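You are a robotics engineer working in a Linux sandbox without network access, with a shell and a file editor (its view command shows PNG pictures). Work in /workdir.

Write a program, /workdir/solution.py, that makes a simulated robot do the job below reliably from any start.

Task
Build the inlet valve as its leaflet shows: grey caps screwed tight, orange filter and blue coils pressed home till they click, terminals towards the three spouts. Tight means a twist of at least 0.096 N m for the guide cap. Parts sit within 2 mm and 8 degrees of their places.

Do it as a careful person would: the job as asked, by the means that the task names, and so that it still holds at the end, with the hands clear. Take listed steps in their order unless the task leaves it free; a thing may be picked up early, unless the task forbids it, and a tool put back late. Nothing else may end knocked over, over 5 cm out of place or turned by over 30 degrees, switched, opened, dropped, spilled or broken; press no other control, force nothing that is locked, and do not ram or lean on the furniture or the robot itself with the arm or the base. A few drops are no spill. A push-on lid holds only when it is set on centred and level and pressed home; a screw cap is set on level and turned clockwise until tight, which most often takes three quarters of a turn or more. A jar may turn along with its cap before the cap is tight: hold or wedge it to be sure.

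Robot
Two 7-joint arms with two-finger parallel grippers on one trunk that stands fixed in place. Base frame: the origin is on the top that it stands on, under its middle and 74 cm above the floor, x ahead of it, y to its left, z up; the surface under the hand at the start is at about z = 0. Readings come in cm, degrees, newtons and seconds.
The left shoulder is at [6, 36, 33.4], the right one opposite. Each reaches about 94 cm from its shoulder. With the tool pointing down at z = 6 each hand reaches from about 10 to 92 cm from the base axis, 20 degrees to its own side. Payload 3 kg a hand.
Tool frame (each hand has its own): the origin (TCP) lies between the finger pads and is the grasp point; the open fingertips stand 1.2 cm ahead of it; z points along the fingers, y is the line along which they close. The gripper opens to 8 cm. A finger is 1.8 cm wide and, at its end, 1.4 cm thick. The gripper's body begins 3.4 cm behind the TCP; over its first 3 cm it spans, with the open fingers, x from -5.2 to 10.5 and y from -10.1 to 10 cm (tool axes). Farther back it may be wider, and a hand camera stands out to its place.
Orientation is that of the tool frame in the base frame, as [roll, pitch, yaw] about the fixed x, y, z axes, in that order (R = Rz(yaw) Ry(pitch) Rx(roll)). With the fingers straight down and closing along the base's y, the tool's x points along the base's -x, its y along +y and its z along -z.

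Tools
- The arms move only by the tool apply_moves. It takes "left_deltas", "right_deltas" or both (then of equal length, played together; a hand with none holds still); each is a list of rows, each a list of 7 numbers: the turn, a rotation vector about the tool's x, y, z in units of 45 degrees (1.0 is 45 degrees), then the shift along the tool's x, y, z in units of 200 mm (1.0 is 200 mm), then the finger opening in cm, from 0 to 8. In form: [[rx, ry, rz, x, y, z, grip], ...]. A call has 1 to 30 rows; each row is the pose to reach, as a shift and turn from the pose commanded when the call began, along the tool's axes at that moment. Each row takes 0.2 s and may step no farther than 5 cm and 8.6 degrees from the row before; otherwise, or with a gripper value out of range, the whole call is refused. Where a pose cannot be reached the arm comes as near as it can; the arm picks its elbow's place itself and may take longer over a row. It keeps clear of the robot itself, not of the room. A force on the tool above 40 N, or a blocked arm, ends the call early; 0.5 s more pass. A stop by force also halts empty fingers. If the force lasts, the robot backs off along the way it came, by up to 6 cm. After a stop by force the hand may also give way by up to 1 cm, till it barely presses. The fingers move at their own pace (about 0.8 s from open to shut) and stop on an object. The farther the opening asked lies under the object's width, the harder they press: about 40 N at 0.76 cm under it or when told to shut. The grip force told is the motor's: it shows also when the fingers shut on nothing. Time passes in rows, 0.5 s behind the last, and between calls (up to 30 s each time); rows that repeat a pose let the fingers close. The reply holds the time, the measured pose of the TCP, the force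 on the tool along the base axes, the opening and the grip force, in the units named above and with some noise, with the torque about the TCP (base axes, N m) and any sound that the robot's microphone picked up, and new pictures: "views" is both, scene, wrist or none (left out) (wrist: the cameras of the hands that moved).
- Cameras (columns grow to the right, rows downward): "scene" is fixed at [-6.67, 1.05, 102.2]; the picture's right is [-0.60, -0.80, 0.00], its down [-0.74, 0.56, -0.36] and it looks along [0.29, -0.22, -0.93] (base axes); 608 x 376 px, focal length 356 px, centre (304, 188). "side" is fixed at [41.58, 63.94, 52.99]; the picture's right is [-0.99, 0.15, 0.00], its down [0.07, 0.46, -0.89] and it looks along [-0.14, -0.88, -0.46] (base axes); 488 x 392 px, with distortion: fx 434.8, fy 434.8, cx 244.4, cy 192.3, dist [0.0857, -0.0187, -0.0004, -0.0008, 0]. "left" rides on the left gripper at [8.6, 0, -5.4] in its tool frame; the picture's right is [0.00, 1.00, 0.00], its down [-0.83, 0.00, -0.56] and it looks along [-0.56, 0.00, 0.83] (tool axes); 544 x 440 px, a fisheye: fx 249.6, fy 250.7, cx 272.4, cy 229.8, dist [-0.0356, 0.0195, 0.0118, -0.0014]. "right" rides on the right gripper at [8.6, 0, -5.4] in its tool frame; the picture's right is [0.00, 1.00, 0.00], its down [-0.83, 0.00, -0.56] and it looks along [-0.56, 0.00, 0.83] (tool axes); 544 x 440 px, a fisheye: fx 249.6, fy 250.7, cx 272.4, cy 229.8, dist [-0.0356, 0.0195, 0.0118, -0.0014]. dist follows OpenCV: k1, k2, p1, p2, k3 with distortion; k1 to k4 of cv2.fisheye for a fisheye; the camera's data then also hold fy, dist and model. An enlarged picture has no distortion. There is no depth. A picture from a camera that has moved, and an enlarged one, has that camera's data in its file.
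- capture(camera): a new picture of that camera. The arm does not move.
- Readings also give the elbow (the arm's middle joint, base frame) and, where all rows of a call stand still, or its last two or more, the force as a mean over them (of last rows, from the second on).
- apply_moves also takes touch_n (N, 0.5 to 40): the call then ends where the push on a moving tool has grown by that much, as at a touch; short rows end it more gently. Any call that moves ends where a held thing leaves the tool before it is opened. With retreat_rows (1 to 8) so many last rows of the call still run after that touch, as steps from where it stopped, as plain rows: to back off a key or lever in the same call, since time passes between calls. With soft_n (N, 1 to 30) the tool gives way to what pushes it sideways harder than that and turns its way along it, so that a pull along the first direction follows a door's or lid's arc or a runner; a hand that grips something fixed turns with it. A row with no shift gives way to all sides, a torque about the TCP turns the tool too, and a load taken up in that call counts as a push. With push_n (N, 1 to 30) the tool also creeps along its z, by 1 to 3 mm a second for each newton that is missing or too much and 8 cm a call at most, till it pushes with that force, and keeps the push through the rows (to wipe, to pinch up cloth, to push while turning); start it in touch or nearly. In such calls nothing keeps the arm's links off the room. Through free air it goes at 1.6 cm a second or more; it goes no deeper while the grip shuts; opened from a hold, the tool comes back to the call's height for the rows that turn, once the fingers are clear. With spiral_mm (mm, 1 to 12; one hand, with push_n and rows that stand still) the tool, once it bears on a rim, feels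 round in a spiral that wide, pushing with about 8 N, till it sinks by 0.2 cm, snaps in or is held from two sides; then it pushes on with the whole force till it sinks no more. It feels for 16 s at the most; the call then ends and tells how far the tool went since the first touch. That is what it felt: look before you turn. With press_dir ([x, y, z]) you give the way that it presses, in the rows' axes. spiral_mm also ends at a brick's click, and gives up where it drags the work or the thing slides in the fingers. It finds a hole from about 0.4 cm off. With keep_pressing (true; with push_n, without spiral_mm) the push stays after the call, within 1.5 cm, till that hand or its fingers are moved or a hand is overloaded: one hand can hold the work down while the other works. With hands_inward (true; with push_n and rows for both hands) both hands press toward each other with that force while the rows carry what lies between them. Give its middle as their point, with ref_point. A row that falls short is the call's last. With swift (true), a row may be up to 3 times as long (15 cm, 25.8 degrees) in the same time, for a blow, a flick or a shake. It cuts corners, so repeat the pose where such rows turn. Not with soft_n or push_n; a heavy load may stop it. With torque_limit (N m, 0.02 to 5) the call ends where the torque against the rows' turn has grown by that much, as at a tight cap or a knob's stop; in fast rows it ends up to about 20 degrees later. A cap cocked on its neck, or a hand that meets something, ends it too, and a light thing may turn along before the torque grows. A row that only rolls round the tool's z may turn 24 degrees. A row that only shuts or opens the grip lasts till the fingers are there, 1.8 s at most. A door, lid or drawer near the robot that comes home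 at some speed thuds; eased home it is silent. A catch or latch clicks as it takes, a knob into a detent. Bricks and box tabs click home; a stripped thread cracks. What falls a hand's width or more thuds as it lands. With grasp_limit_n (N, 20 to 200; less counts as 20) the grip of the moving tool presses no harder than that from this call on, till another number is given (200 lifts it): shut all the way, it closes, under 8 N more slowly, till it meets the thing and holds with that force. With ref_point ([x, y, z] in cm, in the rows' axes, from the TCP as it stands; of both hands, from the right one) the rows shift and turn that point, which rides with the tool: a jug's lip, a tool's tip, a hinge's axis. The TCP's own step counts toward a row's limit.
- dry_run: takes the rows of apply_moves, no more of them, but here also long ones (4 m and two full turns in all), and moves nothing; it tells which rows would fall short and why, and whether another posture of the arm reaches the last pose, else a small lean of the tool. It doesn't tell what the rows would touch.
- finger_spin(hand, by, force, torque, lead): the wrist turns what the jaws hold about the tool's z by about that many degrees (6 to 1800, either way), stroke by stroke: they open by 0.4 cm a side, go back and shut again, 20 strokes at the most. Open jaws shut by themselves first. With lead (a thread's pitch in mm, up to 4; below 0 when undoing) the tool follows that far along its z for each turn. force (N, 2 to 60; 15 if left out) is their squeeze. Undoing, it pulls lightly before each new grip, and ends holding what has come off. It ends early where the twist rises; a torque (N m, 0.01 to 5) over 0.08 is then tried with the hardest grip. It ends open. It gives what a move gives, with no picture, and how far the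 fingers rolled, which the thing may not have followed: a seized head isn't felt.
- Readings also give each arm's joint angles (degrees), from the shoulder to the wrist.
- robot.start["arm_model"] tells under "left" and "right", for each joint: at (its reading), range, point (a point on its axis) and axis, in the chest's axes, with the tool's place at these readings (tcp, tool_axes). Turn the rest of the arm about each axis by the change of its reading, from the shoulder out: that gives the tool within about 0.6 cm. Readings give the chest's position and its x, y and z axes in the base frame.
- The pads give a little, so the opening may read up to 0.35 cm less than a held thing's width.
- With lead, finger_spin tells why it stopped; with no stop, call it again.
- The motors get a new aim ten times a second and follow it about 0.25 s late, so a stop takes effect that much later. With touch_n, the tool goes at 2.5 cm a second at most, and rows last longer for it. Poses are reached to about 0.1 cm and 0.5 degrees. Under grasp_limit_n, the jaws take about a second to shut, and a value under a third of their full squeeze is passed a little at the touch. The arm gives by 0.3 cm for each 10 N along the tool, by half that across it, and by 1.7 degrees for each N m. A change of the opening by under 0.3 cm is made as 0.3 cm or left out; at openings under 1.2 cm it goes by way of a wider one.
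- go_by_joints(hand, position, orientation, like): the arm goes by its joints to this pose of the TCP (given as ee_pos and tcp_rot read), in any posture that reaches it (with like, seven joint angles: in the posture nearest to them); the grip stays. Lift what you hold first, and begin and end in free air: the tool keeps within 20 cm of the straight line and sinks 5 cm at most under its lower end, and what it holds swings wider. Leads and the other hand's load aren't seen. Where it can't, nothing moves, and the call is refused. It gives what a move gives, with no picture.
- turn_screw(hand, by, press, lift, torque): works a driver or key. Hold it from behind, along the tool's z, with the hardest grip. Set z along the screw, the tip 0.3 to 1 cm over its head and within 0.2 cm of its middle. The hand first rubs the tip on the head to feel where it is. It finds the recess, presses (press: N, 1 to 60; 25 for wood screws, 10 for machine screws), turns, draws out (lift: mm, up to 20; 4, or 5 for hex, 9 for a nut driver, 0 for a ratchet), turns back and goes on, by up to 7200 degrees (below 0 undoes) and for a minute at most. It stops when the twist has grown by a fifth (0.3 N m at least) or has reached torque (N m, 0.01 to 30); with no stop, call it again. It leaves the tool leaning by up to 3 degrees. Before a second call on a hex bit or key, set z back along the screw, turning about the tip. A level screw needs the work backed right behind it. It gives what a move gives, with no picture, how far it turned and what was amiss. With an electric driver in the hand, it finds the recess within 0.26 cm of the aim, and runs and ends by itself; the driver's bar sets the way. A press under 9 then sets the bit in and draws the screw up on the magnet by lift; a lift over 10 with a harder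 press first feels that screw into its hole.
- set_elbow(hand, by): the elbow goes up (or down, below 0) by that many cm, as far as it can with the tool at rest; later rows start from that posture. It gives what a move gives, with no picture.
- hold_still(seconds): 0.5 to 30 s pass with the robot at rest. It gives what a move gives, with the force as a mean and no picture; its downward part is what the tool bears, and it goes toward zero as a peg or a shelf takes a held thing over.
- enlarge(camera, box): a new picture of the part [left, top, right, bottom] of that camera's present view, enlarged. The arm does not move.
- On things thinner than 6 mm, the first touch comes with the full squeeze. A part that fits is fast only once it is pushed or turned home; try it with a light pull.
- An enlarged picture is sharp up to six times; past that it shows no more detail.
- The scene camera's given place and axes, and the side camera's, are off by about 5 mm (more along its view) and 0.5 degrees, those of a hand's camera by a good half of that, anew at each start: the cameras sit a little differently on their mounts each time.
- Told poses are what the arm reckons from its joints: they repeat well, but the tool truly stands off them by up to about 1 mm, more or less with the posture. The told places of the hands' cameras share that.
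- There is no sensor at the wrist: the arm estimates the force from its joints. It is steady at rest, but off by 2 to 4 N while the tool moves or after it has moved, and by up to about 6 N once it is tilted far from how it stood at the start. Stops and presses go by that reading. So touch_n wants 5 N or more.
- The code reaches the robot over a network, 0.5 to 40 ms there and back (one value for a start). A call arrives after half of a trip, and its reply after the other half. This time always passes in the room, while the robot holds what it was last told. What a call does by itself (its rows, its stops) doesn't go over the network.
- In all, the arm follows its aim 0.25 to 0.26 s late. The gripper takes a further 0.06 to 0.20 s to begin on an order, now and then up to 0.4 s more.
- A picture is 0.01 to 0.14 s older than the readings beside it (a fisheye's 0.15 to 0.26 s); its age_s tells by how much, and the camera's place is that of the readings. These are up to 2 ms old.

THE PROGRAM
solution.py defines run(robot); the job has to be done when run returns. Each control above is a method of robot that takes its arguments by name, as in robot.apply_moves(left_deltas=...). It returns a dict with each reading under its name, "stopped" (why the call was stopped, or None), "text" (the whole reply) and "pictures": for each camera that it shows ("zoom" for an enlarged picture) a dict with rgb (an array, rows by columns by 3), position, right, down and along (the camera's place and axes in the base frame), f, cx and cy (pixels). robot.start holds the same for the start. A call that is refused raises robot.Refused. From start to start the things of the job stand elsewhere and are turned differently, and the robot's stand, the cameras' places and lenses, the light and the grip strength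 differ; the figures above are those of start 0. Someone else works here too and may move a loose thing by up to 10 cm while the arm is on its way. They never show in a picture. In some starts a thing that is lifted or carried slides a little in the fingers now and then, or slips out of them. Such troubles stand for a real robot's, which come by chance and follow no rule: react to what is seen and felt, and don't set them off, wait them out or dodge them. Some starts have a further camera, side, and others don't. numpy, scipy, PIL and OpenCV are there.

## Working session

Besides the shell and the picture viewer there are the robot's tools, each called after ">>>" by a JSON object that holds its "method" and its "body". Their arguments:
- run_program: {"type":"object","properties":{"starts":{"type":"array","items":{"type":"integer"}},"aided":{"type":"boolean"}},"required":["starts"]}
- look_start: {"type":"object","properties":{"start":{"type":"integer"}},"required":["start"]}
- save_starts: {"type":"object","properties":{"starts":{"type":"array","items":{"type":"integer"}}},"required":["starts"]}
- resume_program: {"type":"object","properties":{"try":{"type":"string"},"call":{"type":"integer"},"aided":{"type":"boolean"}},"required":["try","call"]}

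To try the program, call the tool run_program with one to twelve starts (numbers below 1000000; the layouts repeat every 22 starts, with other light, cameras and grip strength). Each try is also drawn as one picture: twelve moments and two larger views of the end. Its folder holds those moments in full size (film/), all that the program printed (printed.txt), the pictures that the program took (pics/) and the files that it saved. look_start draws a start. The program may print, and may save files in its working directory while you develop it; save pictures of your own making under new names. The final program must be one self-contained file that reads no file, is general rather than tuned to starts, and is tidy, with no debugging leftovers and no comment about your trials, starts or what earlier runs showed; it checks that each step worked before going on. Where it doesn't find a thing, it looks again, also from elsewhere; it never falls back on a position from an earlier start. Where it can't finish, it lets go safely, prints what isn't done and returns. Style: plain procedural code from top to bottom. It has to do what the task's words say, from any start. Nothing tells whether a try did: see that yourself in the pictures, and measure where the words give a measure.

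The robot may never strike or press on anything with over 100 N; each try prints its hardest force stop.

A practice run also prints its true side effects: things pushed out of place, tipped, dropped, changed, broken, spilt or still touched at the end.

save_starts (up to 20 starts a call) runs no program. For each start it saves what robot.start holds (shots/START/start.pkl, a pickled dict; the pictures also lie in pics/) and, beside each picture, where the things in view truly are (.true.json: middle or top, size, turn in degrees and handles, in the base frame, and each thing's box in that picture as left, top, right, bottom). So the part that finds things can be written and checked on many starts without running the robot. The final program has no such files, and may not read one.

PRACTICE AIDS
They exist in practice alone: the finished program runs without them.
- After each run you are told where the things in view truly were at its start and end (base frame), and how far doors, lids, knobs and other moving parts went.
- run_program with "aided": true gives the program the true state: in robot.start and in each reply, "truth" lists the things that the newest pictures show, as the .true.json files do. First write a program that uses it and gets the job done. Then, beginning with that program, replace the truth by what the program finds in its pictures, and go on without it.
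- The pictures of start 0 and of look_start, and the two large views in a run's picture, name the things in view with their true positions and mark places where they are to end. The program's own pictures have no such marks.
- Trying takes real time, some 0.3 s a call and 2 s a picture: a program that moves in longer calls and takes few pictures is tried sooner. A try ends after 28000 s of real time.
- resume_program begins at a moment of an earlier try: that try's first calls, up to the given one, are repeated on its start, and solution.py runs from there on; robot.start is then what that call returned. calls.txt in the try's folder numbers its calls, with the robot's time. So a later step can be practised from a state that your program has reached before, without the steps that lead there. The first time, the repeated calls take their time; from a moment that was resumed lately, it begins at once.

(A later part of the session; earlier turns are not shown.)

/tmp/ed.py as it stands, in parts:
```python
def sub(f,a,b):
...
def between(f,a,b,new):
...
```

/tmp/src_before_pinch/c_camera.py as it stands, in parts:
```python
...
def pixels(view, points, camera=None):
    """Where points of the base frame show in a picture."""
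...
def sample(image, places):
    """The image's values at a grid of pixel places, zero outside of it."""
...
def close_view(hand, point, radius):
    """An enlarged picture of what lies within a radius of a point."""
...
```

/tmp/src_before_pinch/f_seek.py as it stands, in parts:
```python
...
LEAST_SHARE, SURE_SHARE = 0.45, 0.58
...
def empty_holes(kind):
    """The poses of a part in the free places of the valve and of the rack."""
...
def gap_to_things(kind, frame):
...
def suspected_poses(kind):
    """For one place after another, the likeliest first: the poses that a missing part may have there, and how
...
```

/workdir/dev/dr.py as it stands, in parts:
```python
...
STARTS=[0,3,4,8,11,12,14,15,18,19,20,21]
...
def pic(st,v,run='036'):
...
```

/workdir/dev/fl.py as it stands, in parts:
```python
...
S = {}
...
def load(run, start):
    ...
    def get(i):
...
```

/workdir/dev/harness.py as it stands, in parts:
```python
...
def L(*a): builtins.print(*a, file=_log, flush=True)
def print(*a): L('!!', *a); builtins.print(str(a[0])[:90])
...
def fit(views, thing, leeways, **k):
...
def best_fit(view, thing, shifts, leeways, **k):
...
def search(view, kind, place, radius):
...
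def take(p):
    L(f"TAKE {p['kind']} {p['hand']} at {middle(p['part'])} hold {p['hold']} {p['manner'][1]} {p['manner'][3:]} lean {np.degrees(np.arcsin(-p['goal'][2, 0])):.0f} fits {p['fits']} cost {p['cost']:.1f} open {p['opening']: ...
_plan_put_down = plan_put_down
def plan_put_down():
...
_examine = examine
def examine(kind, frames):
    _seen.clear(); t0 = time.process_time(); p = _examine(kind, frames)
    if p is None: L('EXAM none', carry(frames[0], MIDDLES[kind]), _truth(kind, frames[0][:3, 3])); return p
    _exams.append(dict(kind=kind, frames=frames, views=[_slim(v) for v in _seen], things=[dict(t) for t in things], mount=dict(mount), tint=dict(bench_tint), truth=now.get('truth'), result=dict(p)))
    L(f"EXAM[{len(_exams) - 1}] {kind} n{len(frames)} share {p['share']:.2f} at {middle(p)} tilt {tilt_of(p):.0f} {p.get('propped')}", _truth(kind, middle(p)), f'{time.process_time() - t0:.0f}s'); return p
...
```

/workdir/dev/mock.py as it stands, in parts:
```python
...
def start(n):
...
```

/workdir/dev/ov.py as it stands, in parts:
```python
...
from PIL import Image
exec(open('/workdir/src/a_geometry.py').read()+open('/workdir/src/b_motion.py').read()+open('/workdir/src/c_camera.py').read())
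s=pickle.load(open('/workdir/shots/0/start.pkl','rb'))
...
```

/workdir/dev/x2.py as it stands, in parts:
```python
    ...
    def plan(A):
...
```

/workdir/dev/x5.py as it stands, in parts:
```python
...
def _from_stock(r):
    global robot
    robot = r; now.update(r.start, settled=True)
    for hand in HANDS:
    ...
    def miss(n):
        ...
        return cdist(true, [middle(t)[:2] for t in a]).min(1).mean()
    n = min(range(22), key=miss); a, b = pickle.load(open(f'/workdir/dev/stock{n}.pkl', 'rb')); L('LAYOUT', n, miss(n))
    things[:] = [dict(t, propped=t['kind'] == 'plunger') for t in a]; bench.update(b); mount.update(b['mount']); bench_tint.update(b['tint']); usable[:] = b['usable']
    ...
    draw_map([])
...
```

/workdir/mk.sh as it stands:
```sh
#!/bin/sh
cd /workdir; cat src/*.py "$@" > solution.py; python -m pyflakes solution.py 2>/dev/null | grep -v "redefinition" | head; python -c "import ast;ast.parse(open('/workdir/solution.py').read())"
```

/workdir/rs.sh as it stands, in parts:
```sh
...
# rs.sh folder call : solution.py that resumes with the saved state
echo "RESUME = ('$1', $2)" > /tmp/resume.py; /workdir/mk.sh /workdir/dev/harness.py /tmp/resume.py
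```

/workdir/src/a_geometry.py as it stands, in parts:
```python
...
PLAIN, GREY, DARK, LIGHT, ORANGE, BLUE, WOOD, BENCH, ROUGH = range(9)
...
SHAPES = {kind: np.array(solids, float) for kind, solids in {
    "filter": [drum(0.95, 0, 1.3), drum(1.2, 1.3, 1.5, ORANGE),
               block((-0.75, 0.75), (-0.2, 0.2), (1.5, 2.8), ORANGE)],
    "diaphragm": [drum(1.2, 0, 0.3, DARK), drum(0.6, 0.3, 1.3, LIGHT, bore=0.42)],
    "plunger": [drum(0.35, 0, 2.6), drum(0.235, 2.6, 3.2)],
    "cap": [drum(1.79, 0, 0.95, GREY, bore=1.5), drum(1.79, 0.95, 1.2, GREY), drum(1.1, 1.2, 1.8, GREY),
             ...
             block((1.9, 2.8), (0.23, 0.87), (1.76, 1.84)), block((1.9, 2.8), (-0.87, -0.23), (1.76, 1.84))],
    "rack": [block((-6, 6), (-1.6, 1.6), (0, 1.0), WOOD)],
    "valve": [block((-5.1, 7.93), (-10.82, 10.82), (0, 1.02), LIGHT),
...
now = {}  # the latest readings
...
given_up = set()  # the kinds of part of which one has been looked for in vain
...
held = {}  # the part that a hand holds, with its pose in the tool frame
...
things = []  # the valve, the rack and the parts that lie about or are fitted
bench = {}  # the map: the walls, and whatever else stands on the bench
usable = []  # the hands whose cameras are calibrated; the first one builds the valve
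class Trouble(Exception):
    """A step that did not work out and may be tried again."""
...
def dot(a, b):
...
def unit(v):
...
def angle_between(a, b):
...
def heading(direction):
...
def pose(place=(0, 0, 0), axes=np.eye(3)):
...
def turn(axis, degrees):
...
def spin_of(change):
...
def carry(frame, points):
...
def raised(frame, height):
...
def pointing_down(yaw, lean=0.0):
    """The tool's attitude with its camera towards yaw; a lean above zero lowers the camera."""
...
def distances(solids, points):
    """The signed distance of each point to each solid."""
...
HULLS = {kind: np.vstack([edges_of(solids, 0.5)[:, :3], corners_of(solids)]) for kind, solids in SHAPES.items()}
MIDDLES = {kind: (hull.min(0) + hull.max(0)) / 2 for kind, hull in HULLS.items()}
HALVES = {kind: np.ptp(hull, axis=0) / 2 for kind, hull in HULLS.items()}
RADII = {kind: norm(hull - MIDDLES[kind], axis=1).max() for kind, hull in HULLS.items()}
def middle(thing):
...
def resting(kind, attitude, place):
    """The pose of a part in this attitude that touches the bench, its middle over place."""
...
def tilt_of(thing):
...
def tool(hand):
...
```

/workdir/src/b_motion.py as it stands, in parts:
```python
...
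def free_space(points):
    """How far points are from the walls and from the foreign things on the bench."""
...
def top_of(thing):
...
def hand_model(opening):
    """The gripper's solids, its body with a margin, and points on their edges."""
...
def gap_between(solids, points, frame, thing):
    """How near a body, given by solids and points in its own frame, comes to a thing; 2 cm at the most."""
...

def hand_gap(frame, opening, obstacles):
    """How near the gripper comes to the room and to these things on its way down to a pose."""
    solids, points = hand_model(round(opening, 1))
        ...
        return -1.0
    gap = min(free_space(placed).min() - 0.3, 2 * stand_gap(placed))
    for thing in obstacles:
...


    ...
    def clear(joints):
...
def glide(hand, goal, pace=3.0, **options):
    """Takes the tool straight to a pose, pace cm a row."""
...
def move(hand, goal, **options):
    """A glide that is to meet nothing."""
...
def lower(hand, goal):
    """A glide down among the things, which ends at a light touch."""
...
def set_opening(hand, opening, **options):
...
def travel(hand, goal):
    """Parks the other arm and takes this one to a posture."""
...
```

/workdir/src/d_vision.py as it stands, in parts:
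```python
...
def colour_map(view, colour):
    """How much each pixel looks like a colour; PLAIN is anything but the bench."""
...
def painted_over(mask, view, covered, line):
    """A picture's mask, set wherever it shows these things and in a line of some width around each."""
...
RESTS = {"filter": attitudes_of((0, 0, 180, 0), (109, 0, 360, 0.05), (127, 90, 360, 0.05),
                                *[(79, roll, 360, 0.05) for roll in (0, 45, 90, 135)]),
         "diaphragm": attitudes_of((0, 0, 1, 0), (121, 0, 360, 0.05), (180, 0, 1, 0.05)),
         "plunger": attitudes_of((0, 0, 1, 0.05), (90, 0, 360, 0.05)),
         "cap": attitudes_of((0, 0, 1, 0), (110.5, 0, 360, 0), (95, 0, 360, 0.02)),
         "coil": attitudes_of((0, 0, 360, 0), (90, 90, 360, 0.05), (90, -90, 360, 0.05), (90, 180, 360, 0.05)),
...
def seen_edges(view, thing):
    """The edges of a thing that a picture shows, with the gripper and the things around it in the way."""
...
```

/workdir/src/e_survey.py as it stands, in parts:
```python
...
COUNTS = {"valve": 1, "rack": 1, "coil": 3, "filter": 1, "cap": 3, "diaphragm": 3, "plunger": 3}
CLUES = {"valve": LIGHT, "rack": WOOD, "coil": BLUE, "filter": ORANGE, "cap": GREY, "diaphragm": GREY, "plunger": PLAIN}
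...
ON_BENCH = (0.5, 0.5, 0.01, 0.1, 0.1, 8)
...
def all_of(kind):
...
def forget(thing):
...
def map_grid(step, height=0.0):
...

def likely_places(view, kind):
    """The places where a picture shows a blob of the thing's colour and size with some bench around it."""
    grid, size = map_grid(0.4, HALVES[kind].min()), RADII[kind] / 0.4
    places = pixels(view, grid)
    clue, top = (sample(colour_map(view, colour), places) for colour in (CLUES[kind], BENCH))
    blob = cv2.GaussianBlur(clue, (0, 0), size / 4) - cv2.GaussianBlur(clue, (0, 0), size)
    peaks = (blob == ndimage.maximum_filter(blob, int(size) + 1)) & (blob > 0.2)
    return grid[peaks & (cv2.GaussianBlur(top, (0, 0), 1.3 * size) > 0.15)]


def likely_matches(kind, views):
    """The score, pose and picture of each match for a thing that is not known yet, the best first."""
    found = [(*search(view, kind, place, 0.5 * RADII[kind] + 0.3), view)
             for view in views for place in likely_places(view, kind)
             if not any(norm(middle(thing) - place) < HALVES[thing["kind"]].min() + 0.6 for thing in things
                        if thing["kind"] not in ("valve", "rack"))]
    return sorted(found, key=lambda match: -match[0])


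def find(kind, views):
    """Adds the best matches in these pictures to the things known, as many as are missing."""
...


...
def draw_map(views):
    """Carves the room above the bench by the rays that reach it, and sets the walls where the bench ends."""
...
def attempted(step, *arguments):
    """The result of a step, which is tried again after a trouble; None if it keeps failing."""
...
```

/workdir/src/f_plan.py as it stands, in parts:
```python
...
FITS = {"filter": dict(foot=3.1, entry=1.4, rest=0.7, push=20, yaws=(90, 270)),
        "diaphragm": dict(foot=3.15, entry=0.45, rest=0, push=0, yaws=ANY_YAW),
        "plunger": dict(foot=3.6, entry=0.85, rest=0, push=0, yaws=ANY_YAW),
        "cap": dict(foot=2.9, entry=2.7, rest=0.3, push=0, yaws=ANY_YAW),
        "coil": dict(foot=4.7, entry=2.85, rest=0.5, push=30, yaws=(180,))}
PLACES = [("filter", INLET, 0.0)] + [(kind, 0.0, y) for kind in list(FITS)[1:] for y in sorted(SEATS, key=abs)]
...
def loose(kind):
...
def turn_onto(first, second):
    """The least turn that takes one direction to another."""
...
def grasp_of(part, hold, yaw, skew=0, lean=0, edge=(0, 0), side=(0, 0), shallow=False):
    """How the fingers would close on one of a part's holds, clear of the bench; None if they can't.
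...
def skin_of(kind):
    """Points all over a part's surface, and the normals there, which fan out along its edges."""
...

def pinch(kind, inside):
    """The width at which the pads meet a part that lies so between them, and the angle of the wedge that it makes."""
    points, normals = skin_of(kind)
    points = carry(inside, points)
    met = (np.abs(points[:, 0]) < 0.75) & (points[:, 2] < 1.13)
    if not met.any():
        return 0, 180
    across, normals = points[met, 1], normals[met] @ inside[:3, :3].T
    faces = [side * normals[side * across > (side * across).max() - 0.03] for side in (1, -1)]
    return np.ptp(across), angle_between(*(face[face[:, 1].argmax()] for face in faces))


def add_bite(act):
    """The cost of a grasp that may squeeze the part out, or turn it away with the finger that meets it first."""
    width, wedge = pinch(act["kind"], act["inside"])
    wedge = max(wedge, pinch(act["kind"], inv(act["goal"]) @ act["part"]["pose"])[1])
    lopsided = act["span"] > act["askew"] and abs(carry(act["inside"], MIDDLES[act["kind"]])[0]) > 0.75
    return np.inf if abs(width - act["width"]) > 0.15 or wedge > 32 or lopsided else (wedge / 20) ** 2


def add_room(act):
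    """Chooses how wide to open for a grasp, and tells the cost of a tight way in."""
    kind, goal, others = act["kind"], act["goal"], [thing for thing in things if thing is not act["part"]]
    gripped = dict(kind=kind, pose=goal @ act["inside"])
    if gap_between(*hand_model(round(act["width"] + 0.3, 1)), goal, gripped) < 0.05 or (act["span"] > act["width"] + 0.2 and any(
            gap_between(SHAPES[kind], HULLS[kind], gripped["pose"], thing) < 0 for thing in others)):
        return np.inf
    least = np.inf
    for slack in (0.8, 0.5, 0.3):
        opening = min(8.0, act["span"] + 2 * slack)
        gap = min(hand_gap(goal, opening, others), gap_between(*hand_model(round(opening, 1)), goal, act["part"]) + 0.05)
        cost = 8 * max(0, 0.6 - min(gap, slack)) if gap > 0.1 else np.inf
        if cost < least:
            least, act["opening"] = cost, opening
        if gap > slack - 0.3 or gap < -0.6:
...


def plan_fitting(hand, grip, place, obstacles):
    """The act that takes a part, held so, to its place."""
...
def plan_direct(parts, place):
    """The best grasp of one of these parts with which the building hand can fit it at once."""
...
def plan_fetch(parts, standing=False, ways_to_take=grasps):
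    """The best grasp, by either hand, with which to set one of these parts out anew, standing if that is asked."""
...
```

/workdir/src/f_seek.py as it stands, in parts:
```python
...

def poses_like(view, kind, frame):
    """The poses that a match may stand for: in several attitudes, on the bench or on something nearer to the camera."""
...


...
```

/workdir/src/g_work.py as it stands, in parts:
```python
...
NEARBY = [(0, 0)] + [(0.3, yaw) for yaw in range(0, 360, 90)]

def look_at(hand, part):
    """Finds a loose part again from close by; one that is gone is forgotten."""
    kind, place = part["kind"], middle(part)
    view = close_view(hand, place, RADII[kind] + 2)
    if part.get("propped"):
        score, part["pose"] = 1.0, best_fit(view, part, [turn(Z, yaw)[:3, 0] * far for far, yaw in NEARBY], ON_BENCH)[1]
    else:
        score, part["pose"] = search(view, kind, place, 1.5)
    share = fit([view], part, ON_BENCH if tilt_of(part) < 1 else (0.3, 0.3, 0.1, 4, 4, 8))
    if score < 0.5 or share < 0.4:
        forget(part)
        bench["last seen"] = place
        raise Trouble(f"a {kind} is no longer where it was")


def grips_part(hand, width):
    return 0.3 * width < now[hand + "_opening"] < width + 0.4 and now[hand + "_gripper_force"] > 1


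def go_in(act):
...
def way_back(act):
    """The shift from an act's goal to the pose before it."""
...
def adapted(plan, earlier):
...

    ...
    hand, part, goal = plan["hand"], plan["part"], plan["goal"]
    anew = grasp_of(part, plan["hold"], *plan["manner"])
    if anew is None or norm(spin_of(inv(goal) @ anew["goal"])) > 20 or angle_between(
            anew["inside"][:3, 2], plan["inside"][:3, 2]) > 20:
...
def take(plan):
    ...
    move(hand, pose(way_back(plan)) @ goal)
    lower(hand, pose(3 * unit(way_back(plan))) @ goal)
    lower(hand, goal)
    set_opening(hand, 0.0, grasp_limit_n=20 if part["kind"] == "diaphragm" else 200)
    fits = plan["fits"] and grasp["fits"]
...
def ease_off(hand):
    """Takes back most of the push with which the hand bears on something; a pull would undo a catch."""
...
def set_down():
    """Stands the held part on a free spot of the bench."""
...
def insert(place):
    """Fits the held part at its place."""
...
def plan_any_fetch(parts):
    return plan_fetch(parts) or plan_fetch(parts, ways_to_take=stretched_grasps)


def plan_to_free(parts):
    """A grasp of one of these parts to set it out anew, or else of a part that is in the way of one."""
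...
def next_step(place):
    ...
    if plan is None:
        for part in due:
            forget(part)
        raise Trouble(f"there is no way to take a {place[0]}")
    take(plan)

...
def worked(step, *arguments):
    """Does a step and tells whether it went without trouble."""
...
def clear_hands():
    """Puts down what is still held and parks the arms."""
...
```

```bash
cd /workdir; cp -r src /tmp/src_before_B; cat > /tmp/ed3.py <<'E'
exec(open('/workdir/dev/ed.py').read())
sub('src/a_geometry.py','(-1.6, 1.6), (0, 1.0), WOOD)','(-1.6, 1.6), (0, 1.2), WOOD)')
# --- pinch with contact points, rough grasps
between('src/f_plan.py','def pinch(kind, inside):','def add_room','''def pinch(kind, inside):
    """Where the pads meet a part that lies so between them, and the angle of the wedge that it makes there."""
    points, normals = skin_of(kind)
    points = carry(inside, points)
    met = (np.abs(points[:, 0]) < 0.75) & (points[:, 2] < 1.13)
    if not met.any():
        return np.zeros((2, 3)), 180
    points, normals = points[met], normals[met] @ inside[:3, :3].T
    faces = [side * points[:, 1] > (side * points[:, 1]).max() - 0.03 for side in (1, -1)]
    squarest = [side * normals[face][(side * normals[face, 1]).argmax()] for side, face in zip((1, -1), faces)]
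    return np.array([points[face].mean(0) for face in faces]), angle_between(*squarest)


def rough_grasps(part):
    """The ways to pinch a part just as it lies, wherever it sticks out."""
    top = pose((*middle(part)[:2], top_of(part)))
    for yaw, lean, ahead, deep in product(range(0, 360, 15), (0, 25, -25), (0, 0.6, -0.6, 1.2, -1.2), (0.6, 0.9, 1.4, 2)):
        goal = top @ pointing_down(yaw, lean) @ pose((ahead, 0, deep - 1.2))
        ends, wedge = pinch(part["kind"], inv(goal) @ part["pose"])
        goal, width, slant = goal @ pose(ends.mean(0) * Y), np.ptp(ends[:, 1]), angle_between(ends[0] - ends[1], Y)
        if max(wedge, slant) < 35:
            yield dict(part=part, kind=part["kind"], goal=goal, inside=inv(goal) @ part["pose"], width=width, askew=width,
                       span=width, cost=abs(lean) / 20 + abs(ahead) + slant / 8 + 3 * ends[:, 2].max())


def add_bite(act):
    """The cost of a grasp that may squeeze the part out, or turn it away with the finger that meets it first."""
    ends, wedge = pinch(act["kind"], act["inside"])
    wedge = max(wedge, pinch(act["kind"], inv(act["goal"]) @ act["part"]["pose"])[1])
    lopsided = act["span"] > act["askew"] and abs(carry(act["inside"], MIDDLES[act["kind"]])[0]) > 0.75
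    return np.inf if abs(np.ptp(ends[:, 1]) - act["width"]) > 0.15 or wedge > 32 or lopsided else (wedge / 20) ** 2


''')
sub('src/g_work.py','''    return plan_fetch(parts) or plan_fetch(parts, ways_to_take=stretched_grasps)
''','''    fallen = [part for part in parts if part.get("propped")]
    return (plan_fetch(parts) or plan_fetch(fallen, ways_to_take=rough_grasps)
            or plan_fetch(parts, ways_to_take=stretched_grasps) or plan_fetch(parts, ways_to_take=rough_grasps))
''')
sub('src/g_work.py','''    anew = grasp_of(part, plan["hold"], *plan["manner"])
''','''    anew = (grasp_of(part, plan["hold"], *plan["manner"]) if "hold" in plan
            else dict(plan, goal=part["pose"] @ inv(earlier) @ goal))
''')
# --- look_at
between('src/g_work.py','def look_at(hand, part):','def grips_part','''def look_at(hand, part):
    """Finds a loose part again from close by; one that is gone, or that the hand keeps failing at, is forgotten."""
    kind, place = part["kind"], middle(part)
    view, found = close_view(hand, place, RADII[kind] + 2), [(0, part["pose"])]
    if part.get("propped") or part.get("moves") and tilt_of(part) > 1:
        found.append(best_fit(view, part, [turn(Z, yaw)[:3, 0] * far for far, yaw in NEARBY], ON_BENCH))
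    score, part["pose"] = (0, None) if part.get("propped") else search(view, kind, place, 1.5)
    if score > 0.5:
        share = fit([view], part, ON_BENCH if tilt_of(part) < 1 else (0.3, 0.3, 0.1, 4, 4, 8))
        found.append((share, at_rest(kind, part["pose"])[1]))
    share, part["pose"] = max(found, key=lambda result: result[0])
    part["looks"] = part.get("looks", 0) + 1
    if share < 0.4 or part["looks"] > 4:
        forget(part)
        bench["last seen"] = place
        raise Trouble(f"a {kind} is not where it was thought to be")


''')
# --- candidates
between('src/e_survey.py','def likely_places(view, kind):','def find(kind','''def likely_places(view, kind):
    """The places where a picture shows a blob of the thing's colour and size, with some bench around it, that
    is not a part that is known already."""
    grid, size = map_grid(0.4, HALVES[kind].min()), RADII[kind] / 0.4
    places, parts = pixels(view, grid), [thing for thing in things if thing["kind"] in FITS]
    known = painted_over(np.zeros(view["rgb"].shape[:2], np.uint8), view, parts, 5)
    clue, top = sample(colour_map(view, CLUES[kind]) * (1 - known), places), sample(colour_map(view, BENCH), places)
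    blob = cv2.GaussianBlur(clue, (0, 0), size / 4) - cv2.GaussianBlur(clue, (0, 0), size)
    peaks = (blob == ndimage.maximum_filter(blob, int(size) + 1)) & (blob > 0.2)
    return grid[peaks & (cv2.GaussianBlur(top, (0, 0), 1.3 * size) > 0.15)]


def likely_matches(kind, views):
    """The score, pose and picture of each match for a thing that is not known yet, the best first."""
    found = [(*search(view, kind, place, 0.5 * RADII[kind] + 0.3), view) for view in views for place in likely_places(view, kind)]
    return sorted(found, key=lambda match: -match[0])


''')
# --- examine
sub('src/f_seek.py','''def poses_like(view''','''def at_rest(kind, frame):
    """Whether a pose is near one in which a part rests on the bench, the plate or the rack, and if so that pose."""
    centre, axis, level = carry(frame, MIDDLES[kind]), frame[:3, 2], 0
    for base in all_of("valve") + all_of("rack"):
        if distances(SHAPES[base["kind"]], carry(inv(base["pose"]), (*centre[:2], 0.5)))[0] < 0:
            level = SHAPES[base["kind"]][0, 7]
    tilts = [180] + [angle_between(attitude[:3, 2], Z) for attitude, _ in RESTS[kind]]
    axes = [(turn(Z, heading(axis)) @ turn(Y, tilt))[:3, 2] for tilt in set(np.round(tilts, 1))]
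    righting = turn_onto(axis, max(axes, key=lambda rest: dot(rest, axis)))
    rested = raised(resting(kind, righting @ pose(axes=frame[:3, :3]), centre), level)
    near = norm(spin_of(righting)) < 7 and norm(carry(rested, MIDDLES[kind]) - centre) < 0.35
    return near, rested if near else frame


def poses_like(view''')
between('src/f_seek.py','def examine(kind, frames):',None,'''def doubt_about(part):
    """How unlikely a part's pose is: in the air, sunk into something, or where grasps have failed before."""
    kind, centre = part["kind"], middle(part)
    in_hole = any(norm(hole[:2, 3] - part["pose"][:2, 3]) < 0.3 for hole in empty_holes(kind)) and tilt_of(part) < 20
    gap, lowest = gap_to_things(kind, part["pose"]), carry(part["pose"], HULLS[kind])[:, 2].min()
    known = any(norm(centre - middle(thing)) < 1.5 * HALVES[kind].min() for thing in all_of(kind))
    failed = sum(norm(goal[:3, 3] - centre) < 2.5 for goal in unfinished)
    return (known + 0.3 * (lowest < -0.4 or gap < -0.35 and not in_hole) + 0.02 * failed
            + 0.15 * (gap > 0.25 and not at_rest(kind, part["pose"])[0]))


def examine(kind, frames):
    """Fits a part from each of these poses to two close pictures, and returns the best with its share of edges met."""
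    parts = [dict(kind=kind, pose=frame, propped=True) for frame in frames]
    views = attempted(two_views, np.mean([middle(part) for part in parts], axis=0), RADII[kind] + 2)
    if views is None:
        return None
    for part in parts:
        share = fit(views, part, (0.4, 0.4, 0.4, 12, 12, 12), widths=(0.35, 0.25, 0.18, 0.12, 0.07, 0.04, 0.03))
        part["share"] = share - doubt_about(part)
        part["merit"] = part["share"] * len(seen_edges(views[0], part)[0]) ** 0.3
    part = max(parts, key=lambda part: part["merit"])
    if tilt_of(part) < 5:
        centre = pose(middle(part))
        part["pose"] = centre @ turn_onto(part["pose"][:3, 2], Z) @ inv(centre) @ part["pose"]
    return dict(part, pose=at_rest(kind, part["pose"])[1])


def look_for(kind):
    """Looks for a missing part: in the holes that it was over, wherever the bench has changed, then from elsewhere."""
    best = dict(share=LEAST_SHARE)
    for frames, match in suspected_poses(kind):
        part = examine(kind, frames) or dict(kind=kind, pose=frames[0], share=match - 0.15)
        if part["share"] > (best["share"] if match else max(best["share"], SURE_SHARE)):
            best = part
        if best["share"] > SURE_SHARE:
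            break
    if "pose" not in best:
        given_up.add(kind)
        raise Trouble(f"a {kind} is nowhere to be seen")
    things.append(best)
    draw_map(bench["views"])
''')
sub('src/g_work.py','''        for part in due:
            forget(part)
''','''        for part in due:
            forget(part)
            bench["last seen"] = middle(part)
''')
sub('dev/harness.py','''hold {p['hold']} {p['manner'][1]} {p['manner'][3:]} lean''','''hold {p.get('hold', 'R')} {p.get('manner', (0, round(p['width'], 1)))[1]} {p.get('manner', ())[3:]} lean''')
E
python /tmp/ed3.py; ./mk.sh dev/harness.py; python dev/names.py | tail -2; ls dev; cat dev/mock.py | head -70
```

```text
undefined set()
unused []
collect.py
diag.py
dr.py
dry.py
e2.py
ed.py
fl.py
hard.py
hardlist.py
harness.py
layouts.pkl
legs.py
lib.py
maps.py
mk2.sh
mock.py
mock0.py
mounts.pkl
mounts2.pkl
names.py
ov.py
ref3.py
slides.py
st.py
stages.py
stock0.pkl
stock1.pkl
stock10.pkl
stock11.pkl
stock12.pkl
stock13.pkl
stock14.pkl
stock15.pkl
stock16.pkl
stock17.pkl
stock18.pkl
stock19.pkl
stock2.pkl
stock20.pkl
stock21.pkl
stock3.pkl
stock4.pkl
stock5.pkl
stock6.pkl
stock7.pkl
stock8.pkl
stock9.pkl
tint19.py
tints.py
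why.py
x1.py
x2.py
x3.py
x4.py
x5.py
"""kinematic mock with true perception: python dev/mock.py starts..."""
import sys,time,pickle,glob,os
G=globals()
exec(compile(''.join(open(f).read() for f in sorted(glob.glob(os.environ.get('SRC','/workdir/src')+'/*.py'))),'src','exec'),G)
np.set_printoptions(precision=1,suppress=True,linewidth=200)
ROWS=pickle.load(open('/workdir/dev/layouts.pkl','rb')); KINDS={'ragm':'diaphragm',' cap':'cap','coil':'coil','lter':'filter'}
RY={r[0]:r[4] for r in ROWS}
def prepare(n):
    n=int(n)
    a,b=pickle.load(open(f'/workdir/dev/stock{n}.pkl','rb')); things[:]=[dict(t,propped=t['kind']=='plunger') for t in a]; bench.clear(); bench.update(b); fitting_costs.clear(); ease_at.cache_clear()
    for h in HANDS: refused[h].clear(); unfinished.clear()
YAW0={'diaphragm':0,'cap':0,'coil':270,'filter':0}
def clipped(h,q,g):
    for _ in range(12):
        q,e=follow(h,q,g)
        if leeway(q)>=0: break
        q=np.clip(q,*LIMITS.T); e=norm(tool_at(h,q)[:3,3]-g[:3,3])
    return q,e
class R:
    class Refused(Exception): pass
    def put(s,hand,q):
        T=tool_at(hand,q); return {hand+'_joint angles':list(q),hand+'_ee_pos':T[:3,3],hand+'_tcp_rot':Rotation.from_matrix(T[:3,:3]).as_euler('xyz',degrees=True),'stopped':None,hand+'_force':[0,0,0],hand+'_opening':2,'text':''}
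    def apply_moves(s,**k):
        for h in HANDS:
            if h+'_deltas' in k:
                T=tool(h); q=joints_of(h)[None]; assert len(k[h+'_deltas'])<=30
                for r in k[h+'_deltas']: q,e=clipped(h,q,T@pose(np.array(r[3:6])*20)@turn(np.array(r[:3]),45))
                if e>.1 or leeway(q)<0: print('[SHORT]',e,q,end='')
                return s.put(h,q[0])
    def go_by_joints(s,hand,position,orientation,like): s.legs+=1; return s.put(hand,np.array(like))
    def hold_still(s,**k): return {'text':''}
def fake():
    G.update(snapped=lambda:True,look_at=lambda h,p:None,grips_part=lambda h,w:True,look_at_held=lambda:1,seen_shift=lambda h,p:np.eye(4),tighten=lambda h,c:c.update(tight=True),check_fitted=lambda h,p:True,look_for=lambda k:sys.exit(print('LOST',k)))
    t=take; pp=plan_put_down
    def take2(p):
        lean=np.degrees(np.arcsin(-p['goal'][2,0]))
        if not(p['fits'] and p['cost']<6): print(f"{p['kind'][:3]}{p['hand'][0].upper()}{p['cost']:.0f}"+('' if p['fits'] else f"*({p['hold']},{lean:.0f}"+(f",s{p['manner'][1]}" if p['manner'][1] else '')+(f",{p['manner'][3:]}".replace(' ','') if p['manner'][3:]!=((0,0),(0,0),False) else '')+')')+('' if p['way'][-2][2,3]>13 else f"h{p['way'][-2][2,3]:.0f}")+'E'*(len(p['way'])>2)+(f"o{p['opening']-p['width']:.1f}" if p['opening']-p['width']<1.5 else ''),end=' ',flush=True)
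        t(p)
    def pp2():
        a=pp()
        if a: print(f">t{angle_between((a['goal']@held['inside'])[:3,2],Z):.0f}",end=' ')
        return a
    G.update(take=take2,plan_put_down=pp2,press_home=lambda h,g,k:glide(h,g) or 1,MOST_TROUBLES=2,MOST_STEPS=60)
def start(n):
    prepare(n); G['robot']=R(); robot.legs=0; held.clear(); usable[:]=HANDS
    for h in HANDS: now.update(robot.put(h,PARKED)); asked[h]=8
    draw_map([])
if __name__=='__main__':
    fake()
    for n in sys.argv[1:]:
        start(n); t0=time.process_time()
        now['time_s']=0; choose_builder(); print('\n#',n,usable[0],end=': '); build(); print('| legs',robot.legs,f'{time.process_time()-t0:.0f}s',sum(bool(part_at(p)) for p in PLACES),[(t['kind'],middle(t)[:2].round(1).tolist()) for t in loose(next_place()[0])] if next_place() else '',end='')
```

```bash
cd /workdir; cat > /tmp/t.py <<'E'
import sys,time; sys.path.insert(0,'/workdir/dev')
from dr import *
for n in STARTS:
    a,b=pickle.load(open(f'/workdir/runs/038_start{n}/stock.pkl','rb')); V=pickle.load(open(f'/workdir/runs/038_start{n}/survey.pkl','rb'))
    S['mount'].update(b['mount']); S['bench_tint'].update(b['tint']); S['things'][:]=[]
    W=[pic(n,v,'038') for v in b['views']]; t0=time.process_time()
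    if n==19: S['learn_bench_tint'](W[0])
    S['find']('valve',W[:4]); S['find']('rack',W[:4]); rack=S['all_of']('rack')[0]
    S['things'].extend(dict(kind="plunger", pose=rack["pose"] @ S['pose'](hole), propped=True) for hole in S['RACK_HOLES'])
    for k in S['COUNTS']: S['find'](k,V)
    d=[(t['kind'],round(min([np.linalg.norm(S['middle'](t)-S['middle'](o)) for o in a if o['kind']==t['kind']] or [99]),1)) for t in S['things']]
    print(n,len(a),len(d),[x for x in d if x[1]>0.2],S['middle'](rack)[:2],'%.0fs'%(time.process_time()-t0),flush=True)
E
python /tmp/t.py
```

```text
0 15 15 [] [24.62  3.94] 94s
3 15 15 [('rack', np.float64(0.3)), ('plunger', np.float64(0.3)), ('plunger', np.float64(0.3))] [ 29.32 -11.23] 93s
4 15 15 [] [29.27 -0.98] 80s
8 15 15 [] [ 29.11 -20.94] 101s
11 15 15 [] [29.41 -1.03] 83s
12 15 15 [('valve', np.float64(0.3))] [29.27 -1.29] 59s
14 15 15 [] [29.27 -0.98] 60s
15 15 15 [] [ 29.28 -20.98] 75s
18 15 15 [] [29.35 -0.95] 70s
19 15 15 [('rack', np.float64(48.8)), ('plunger', np.float64(45.8)), ('plunger', np.float64(44.7)), ('plunger', np.float64(44.0))] [29.82 -0.83] 71s
Still running in the background as job /tmp/bash_jobs.1000/f1e232c14449 (pid 14053).
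```

```bash
cd /workdir; cat > dev/stuck.py <<'E'
import sys; sys.path.insert(0,'/workdir/dev')
from mock import *
def show(a):
    if not a: return 'NONE'
    return f"{a['hand'][0].upper()} c{a['cost']:.1f} h{a.get('hold','R')} w{a['width']:.2f} o{a['opening']:.1f} z{a['goal'][2,3]:.2f} lean{np.degrees(np.arcsin(-a['goal'][2,0])):.0f} {a.get('manner','')}"
def case(n,kind,at,tilt,yaw):
    start(n); usable[:]=bench['usable']
    part=dict(kind=kind,pose=turn(Z,yaw)@turn(Y,tilt),propped=True); part['pose']=pose(np.array(at)-middle(part))@part['pose']; things.append(part)
    out=[]
    for ways in (grasps,rough_grasps):
        t0=time.process_time(); out.append(show(plan_fetch([part],ways_to_take=ways))+f' {time.process_time()-t0:.0f}s')
    print(n,kind,at,'gap %.2f'%min(gap_between(SHAPES[kind],HULLS[kind],part['pose'],t) for t in things if t is not part),*out,sep=' | ',flush=True)
import glob
for n,i in ((3,2),(20,3),(4,4),(14,2),(15,11),(19,1)):
    e=pickle.load(open(f'/workdir/runs/038_start{n}/exams.pkl','rb'))[i]['result']
    case(n,e['kind'],middle(e).round(2),tilt_of(e),heading(e['pose'][:3,2]))
for yaw in (45,135,225,315): case(21,'diaphragm',(23.7,-17,2.2),86,yaw)
E
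python dev/stuck.py
```

```text
3 | diaphragm | [ 28.8 -24.    1.9] | gap -0.16 | NONE 2s | L c19.1 hR w1.99 o3.6 z3.02 lean-0  4s
20 | diaphragm | [ 49.5 -23.1   1.2] | gap 2.00 | NONE 0s | NONE 4s
4 | plunger | [33.7 -1.7  1.3] | gap -0.21 | NONE 3s | NONE 2s
14 | plunger | [ 26.1 -26.8   1.3] | gap -0.11 | L c19.2 h0 w0.70 o1.7 z2.43 lean-0 (np.float64(58.22999987531132), 0, 0, (0, 0.65), (0, 0), True) 3s | NONE 3s
15 | plunger | [ 26.5 -21.1   1. ] | gap -0.59 | NONE 2s | NONE 2s
19 | diaphragm | [ 27.1 -19.6   2.4] | gap -0.04 | L c7.2 h0 w1.20 o2.2 z3.50 lean-0 (np.float64(268.84450509804674), 0, 0, (0, 0.65), (0, 0), False) 1s | L c8.1 hR w1.18 o1.8 z2.42 lean-0  2s
21 | diaphragm | (23.7, -17, 2.2) | gap -0.32 | NONE 2s | L c23.2 hR w0.30 o1.3 z4.40 lean-25  7s
21 | diaphragm | (23.7, -17, 2.2) | gap -0.34 | NONE 3s | NONE 9s
21 | diaphragm | (23.7, -17, 2.2) | gap -0.26 | NONE 2s | NONE 14s
21 | diaphragm | (23.7, -17, 2.2) | gap -0.05 | NONE 3s | L c25.6 hR w0.53 o2.1 z4.40 lean-25  10s
```

```bash
cd /workdir; cat > /tmp/ed4.py <<'E'
exec(open('/workdir/dev/ed.py').read())
sub('src/b_motion.py','''def hand_gap(frame, opening, obstacles):
    """How near the gripper comes to the room and to these things on its way down to a pose."""''','''def hand_gap(frame, opening, obstacles, daring=0):
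    """How near the gripper comes to the room and to these things on its way down to a pose.

    Daring is by how much the fingertips may use up the margin that the map has.
    """''')
sub('src/b_motion.py','''min(free_space(placed).min() - 0.3, 2''','''min((free_space(placed) + daring * (points[:, 2] > -1.5)).min() - 0.3, 2''')
sub('src/f_plan.py','''        gap = min(hand_gap(goal, opening, others), gap_between(*hand_model(round(opening, 1)), goal, act["part"]) + 0.05)
''','''        gap = min(hand_gap(goal, opening, others, act.get("daring", 0)),
                  gap_between(*hand_model(round(opening, 1)), goal, act["part"]) + 0.05)
''')
sub('src/f_plan.py','''span=width, cost=abs(lean)''','''span=width, daring=0.9, cost=abs(lean)''')
sub('src/f_plan.py','''(0, 0.6, -0.6, 1.2, -1.2), (0.6, 0.9, 1.4, 2)):''','''(0, 0.7, -0.7, 1.3, -1.3), (0.5, 0.8, 1.3, 2)):''')
sub('src/g_work.py','''    lower(hand, pose(3 * unit(way_back(plan))) @ goal)
    lower(hand, goal)
''','''    for far in (3, 0.5):
        lower(hand, pose(far * unit(way_back(plan))) @ goal)
    if glide(hand, goal, pace=0.15, touch_n=8)["stopped"]:
        if norm(tool(hand)[:3, 3] - goal[:3, 3]) > 0.3:
            raise Trouble(f"the fingers are held up over the {part['kind']}")
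        ease_off(hand)
''')
sub('dev/stuck.py','''things.append(part)''','''part['pose']=at_rest(kind,part['pose'])[1]; at=middle(part); things.append(part)''')
E
python /tmp/ed4.py; cat >> dev/stuck.py <<'E'
case(4,'plunger',(25.5,-23.5,0.35),90,90); case(4,'plunger',(29.5,-3.0,0.35),90,0); case(4,'plunger',(49.7,-23,0.35),90,90); case(4,'plunger',(29.5,-58.6,0.35),90,0)
case(4,'plunger',(28,-21,1.37),90,0); case(4,'plunger',(27.5,-22.5,1.37),90,0)
E
python dev/stuck.py | cut -c1-170
```

```text
3 | diaphragm | [ 28.8 -24.    1.8] | gap -0.16 | NONE 2s | L c18.9 hR w1.72 o3.3 z3.09 lean-0  5s
20 | diaphragm | [ 49.5 -23.1   1.2] | gap 2.00 | NONE 0s | NONE 5s
4 | plunger | [33.7 -1.7  1.5] | gap -0.01 | L c15.6 h0 w0.70 o1.7 z2.62 lean-0 (np.float64(89.09142509979723), 0, 0, (0, 0), (0, 0), True) 3s | L c18.7 hR w0.69 o1.3 z2.
14 | plunger | [ 26.1 -26.8   1.3] | gap -0.03 | L c18.6 h0 w0.70 o1.7 z2.44 lean-0 (np.float64(58.22999987531132), 0, 0, (0, 0.65), (0, 0), True) 5s | L c21.3 hR w0.69 o
15 | plunger | [ 26.5 -21.1   1. ] | gap -0.59 | NONE 2s | NONE 2s
19 | diaphragm | [ 27.1 -19.6   2.4] | gap -0.04 | L c7.2 h0 w1.20 o2.2 z3.50 lean-0 (np.float64(268.84450509804674), 0, 0, (0, 0.65), (0, 0), False) 1s | L c9.4 hR w1.17
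21 | diaphragm | [ 23.7 -17.    2.2] | gap -0.32 | NONE 2s | L c20.4 hR w0.69 o2.3 z4.26 lean-25  5s
21 | diaphragm | [ 23.7 -17.    2.2] | gap -0.34 | NONE 3s | NONE 8s
21 | diaphragm | [ 23.7 -17.    2.2] | gap -0.26 | NONE 2s | NONE 9s
21 | diaphragm | [ 23.7 -17.    2.2] | gap -0.05 | NONE 2s | L c28.4 hR w0.37 o1.0 z4.26 lean25  10s
4 | plunger | [ 25.5 -23.5   0.3] | gap -0.00 | NONE 2s | NONE 2s
4 | plunger | [29.5 -3.   0.3] | gap 0.19 | NONE 2s | NONE 2s
4 | plunger | [ 49.7 -23.    0.3] | gap 2.00 | NONE 0s | NONE 3s
4 | plunger | [ 29.5 -58.6   0.3] | gap 2.00 | NONE 0s | NONE 3s
4 | plunger | [ 28.  -21.    1.3] | gap -0.02 | NONE 5s | NONE 4s
4 | plunger | [ 27.5 -22.5   1.3] | gap -0.04 | NONE 6s | NONE 4s
```

```bash
cd /workdir; python - <<'E'
import sys; sys.path.insert(0,'/workdir/dev')
from dr import *
n=19; a,b=pickle.load(open(f'/workdir/runs/038_start{n}/stock.pkl','rb')); S['mount'].update(b['mount']); S['bench_tint'].update(b['tint'])
W=[pic(n,v,'038') for v in b['views']]; S['learn_bench_tint'](W[0]); b['tint']=dict(S['bench_tint'])
rack=[t for t in a if t['kind']=='rack'][0]; rack['pose']=S['pose']((29.5,-1,0))
for t,h in zip([t for t in a if t['kind']=='plunger'],S['RACK_HOLES']): t['pose']=rack['pose']@S['pose'](h)
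S['things'][:]=a
for h in S['HANDS']: S['now'][h+'_joint angles']=S['PARKED']
S['clear_map'](); S['draw_map'](W); B=S['bench']; b.update({k:B[k] for k in ('heights','bare','side edge','side wall','far wall')}); print(B['side wall'],B['far wall'],[ (t['kind'],S['middle'](t).round(1)) for t in a if t['kind'] in('plunger','valve')])
pickle.dump((a,b),open('/workdir/dev/stock19.pkl','wb'))
E
grep -h "plunger" shots/19/pics/*scene*.true.json | head -0; python -c "
import json,glob
d=json.load(open(glob.glob('/workdir/shots/19/pics/*scene*.true.json')[0])); d=d if isinstance(d,list) else d['things']
print([t['centre'] for t in d if 'plunger' in t['name']])"
cat > dev/e3.py <<'E'


# ---- drops as the real ones come, and the recovery from them (dev only)
_BUDGET = 1500; _arm = {}
_command4 = command
def command(name, **k):
    h = held.get('hand')
    moving = h and (name == 'go_by_joints' and k['hand'] == h or name == 'apply_moves' and np.abs(np.array(k.get(h + '_deltas', [[0] * 7]))[:, :6]).max() > 0.02)
    if moving and _arm.get('count'):
        _arm['count'] -= 1
        if not _arm['count']:
            L('SLIP', held['kind'], carry(tool(h) @ held['inside'], MIDDLES[held['kind']]))
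            set_opening(h, held['width'] + 1.5); r = set_opening(h, 0.0); r['stopped'] = now['stopped'] = 'stopped: the held thing left the tool'
            return r
    return _command4(name, **k)
def _carry_on(place):
    act = plan_fitting(held['hand'], held, place, things) if held['fits'] else plan_put_down()
    travel(held['hand'], act['posture']); _arm['count'] = 1; move(held['hand'], raised(tool(held['hand']), -1))
def _step(kind, place, others):
    if held: set_down(); return
    if len(all_of(kind)) < COUNTS[kind]: look_for(kind)
    due = [p for p in loose(kind) if not any(p is o for o in others)]
    plan = plan_direct(due, place)
    if plan and kind != 'plunger': _arm['done'] = due[0]; return
    plan = plan or plan_to_free(due)
    if plan is None:
        for part in due: forget(part); bench['last seen'] = middle(part)
        _arm['stuck'] = _arm.get('stuck', 0) + 1
        raise Trouble(f'there is no way to take a {kind}')
    take(plan)
def experiment():
    n = bench['layout']; rng = np.random.default_rng(n + _SEED)
    bench['survey'] = pickle.load(open(f'/workdir/runs/038_start{n}/survey.pkl', 'rb'))
    order = ['plunger', 'diaphragm', 'plunger', 'cap', 'coil', 'plunger', 'filter', 'diaphragm']; lost = set()
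    for i in range(30):
        kind = order[(i + n) % 8]; place = next(p for p in PLACES if p[0] == kind)
        if time.time() - _t0 > _BUDGET: break
        if kind in lost: continue
        parts = [p for p in loose(kind) if not p.get('moves')] or loose(kind)
        plan = plan_direct(parts, place) or plan_fetch(parts)
        if not plan or plan['cost'] > 16: continue
        others = [p for p in loose(kind) if p is not plan['part']]
        _arm.clear(); _arm['count'] = int(rng.choice([2, 3, 3, 3, 4, 4, 5]))
        worked(take, plan)
        if held: worked(_carry_on, place)
        if _arm['count']: _arm['count'] = 0; continue
        t0 = now['time_s']
        for _ in range(12):
            if held and held['fits']: worked(set_down); _arm['done'] = 1
            if 'done' in _arm or kind in given_up or _arm.get('stuck', 0) > 1 or time.time() - _t0 > _BUDGET + 500: break
            worked(_step, kind, place, others)
        L('!! RESULT', kind, 'done' in _arm, f"{now['time_s'] - t0:.0f}s")
        if 'done' not in _arm: lost.add(kind)
        if held: worked(set_down)
        if held: break
    clear_hands()
_SEED = 100
E
sed -i "s/L('LAYOUT', n, miss(n))/L('LAYOUT', n, miss(n)); bench['layout'] = n/" dev/x5.py; ./mk.sh dev/harness.py dev/x5.py dev/e3.py; python dev/names.py | tail -2
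```

```text
-59.199999999999996 73.0 [('valve', array([ 32.6, -23.4,   2.2])), ('plunger', array([25.3, -1. ,  1.9])), ('plunger', array([29.5, -1. ,  1.9])), ('plunger', array([33.7, -1. ,  1.9]))]
[[25.3, -1.0, 1.9], [29.5, -1.0, 1.9], [33.7, -1.0, 1.9]]
undefined set()
unused []
```

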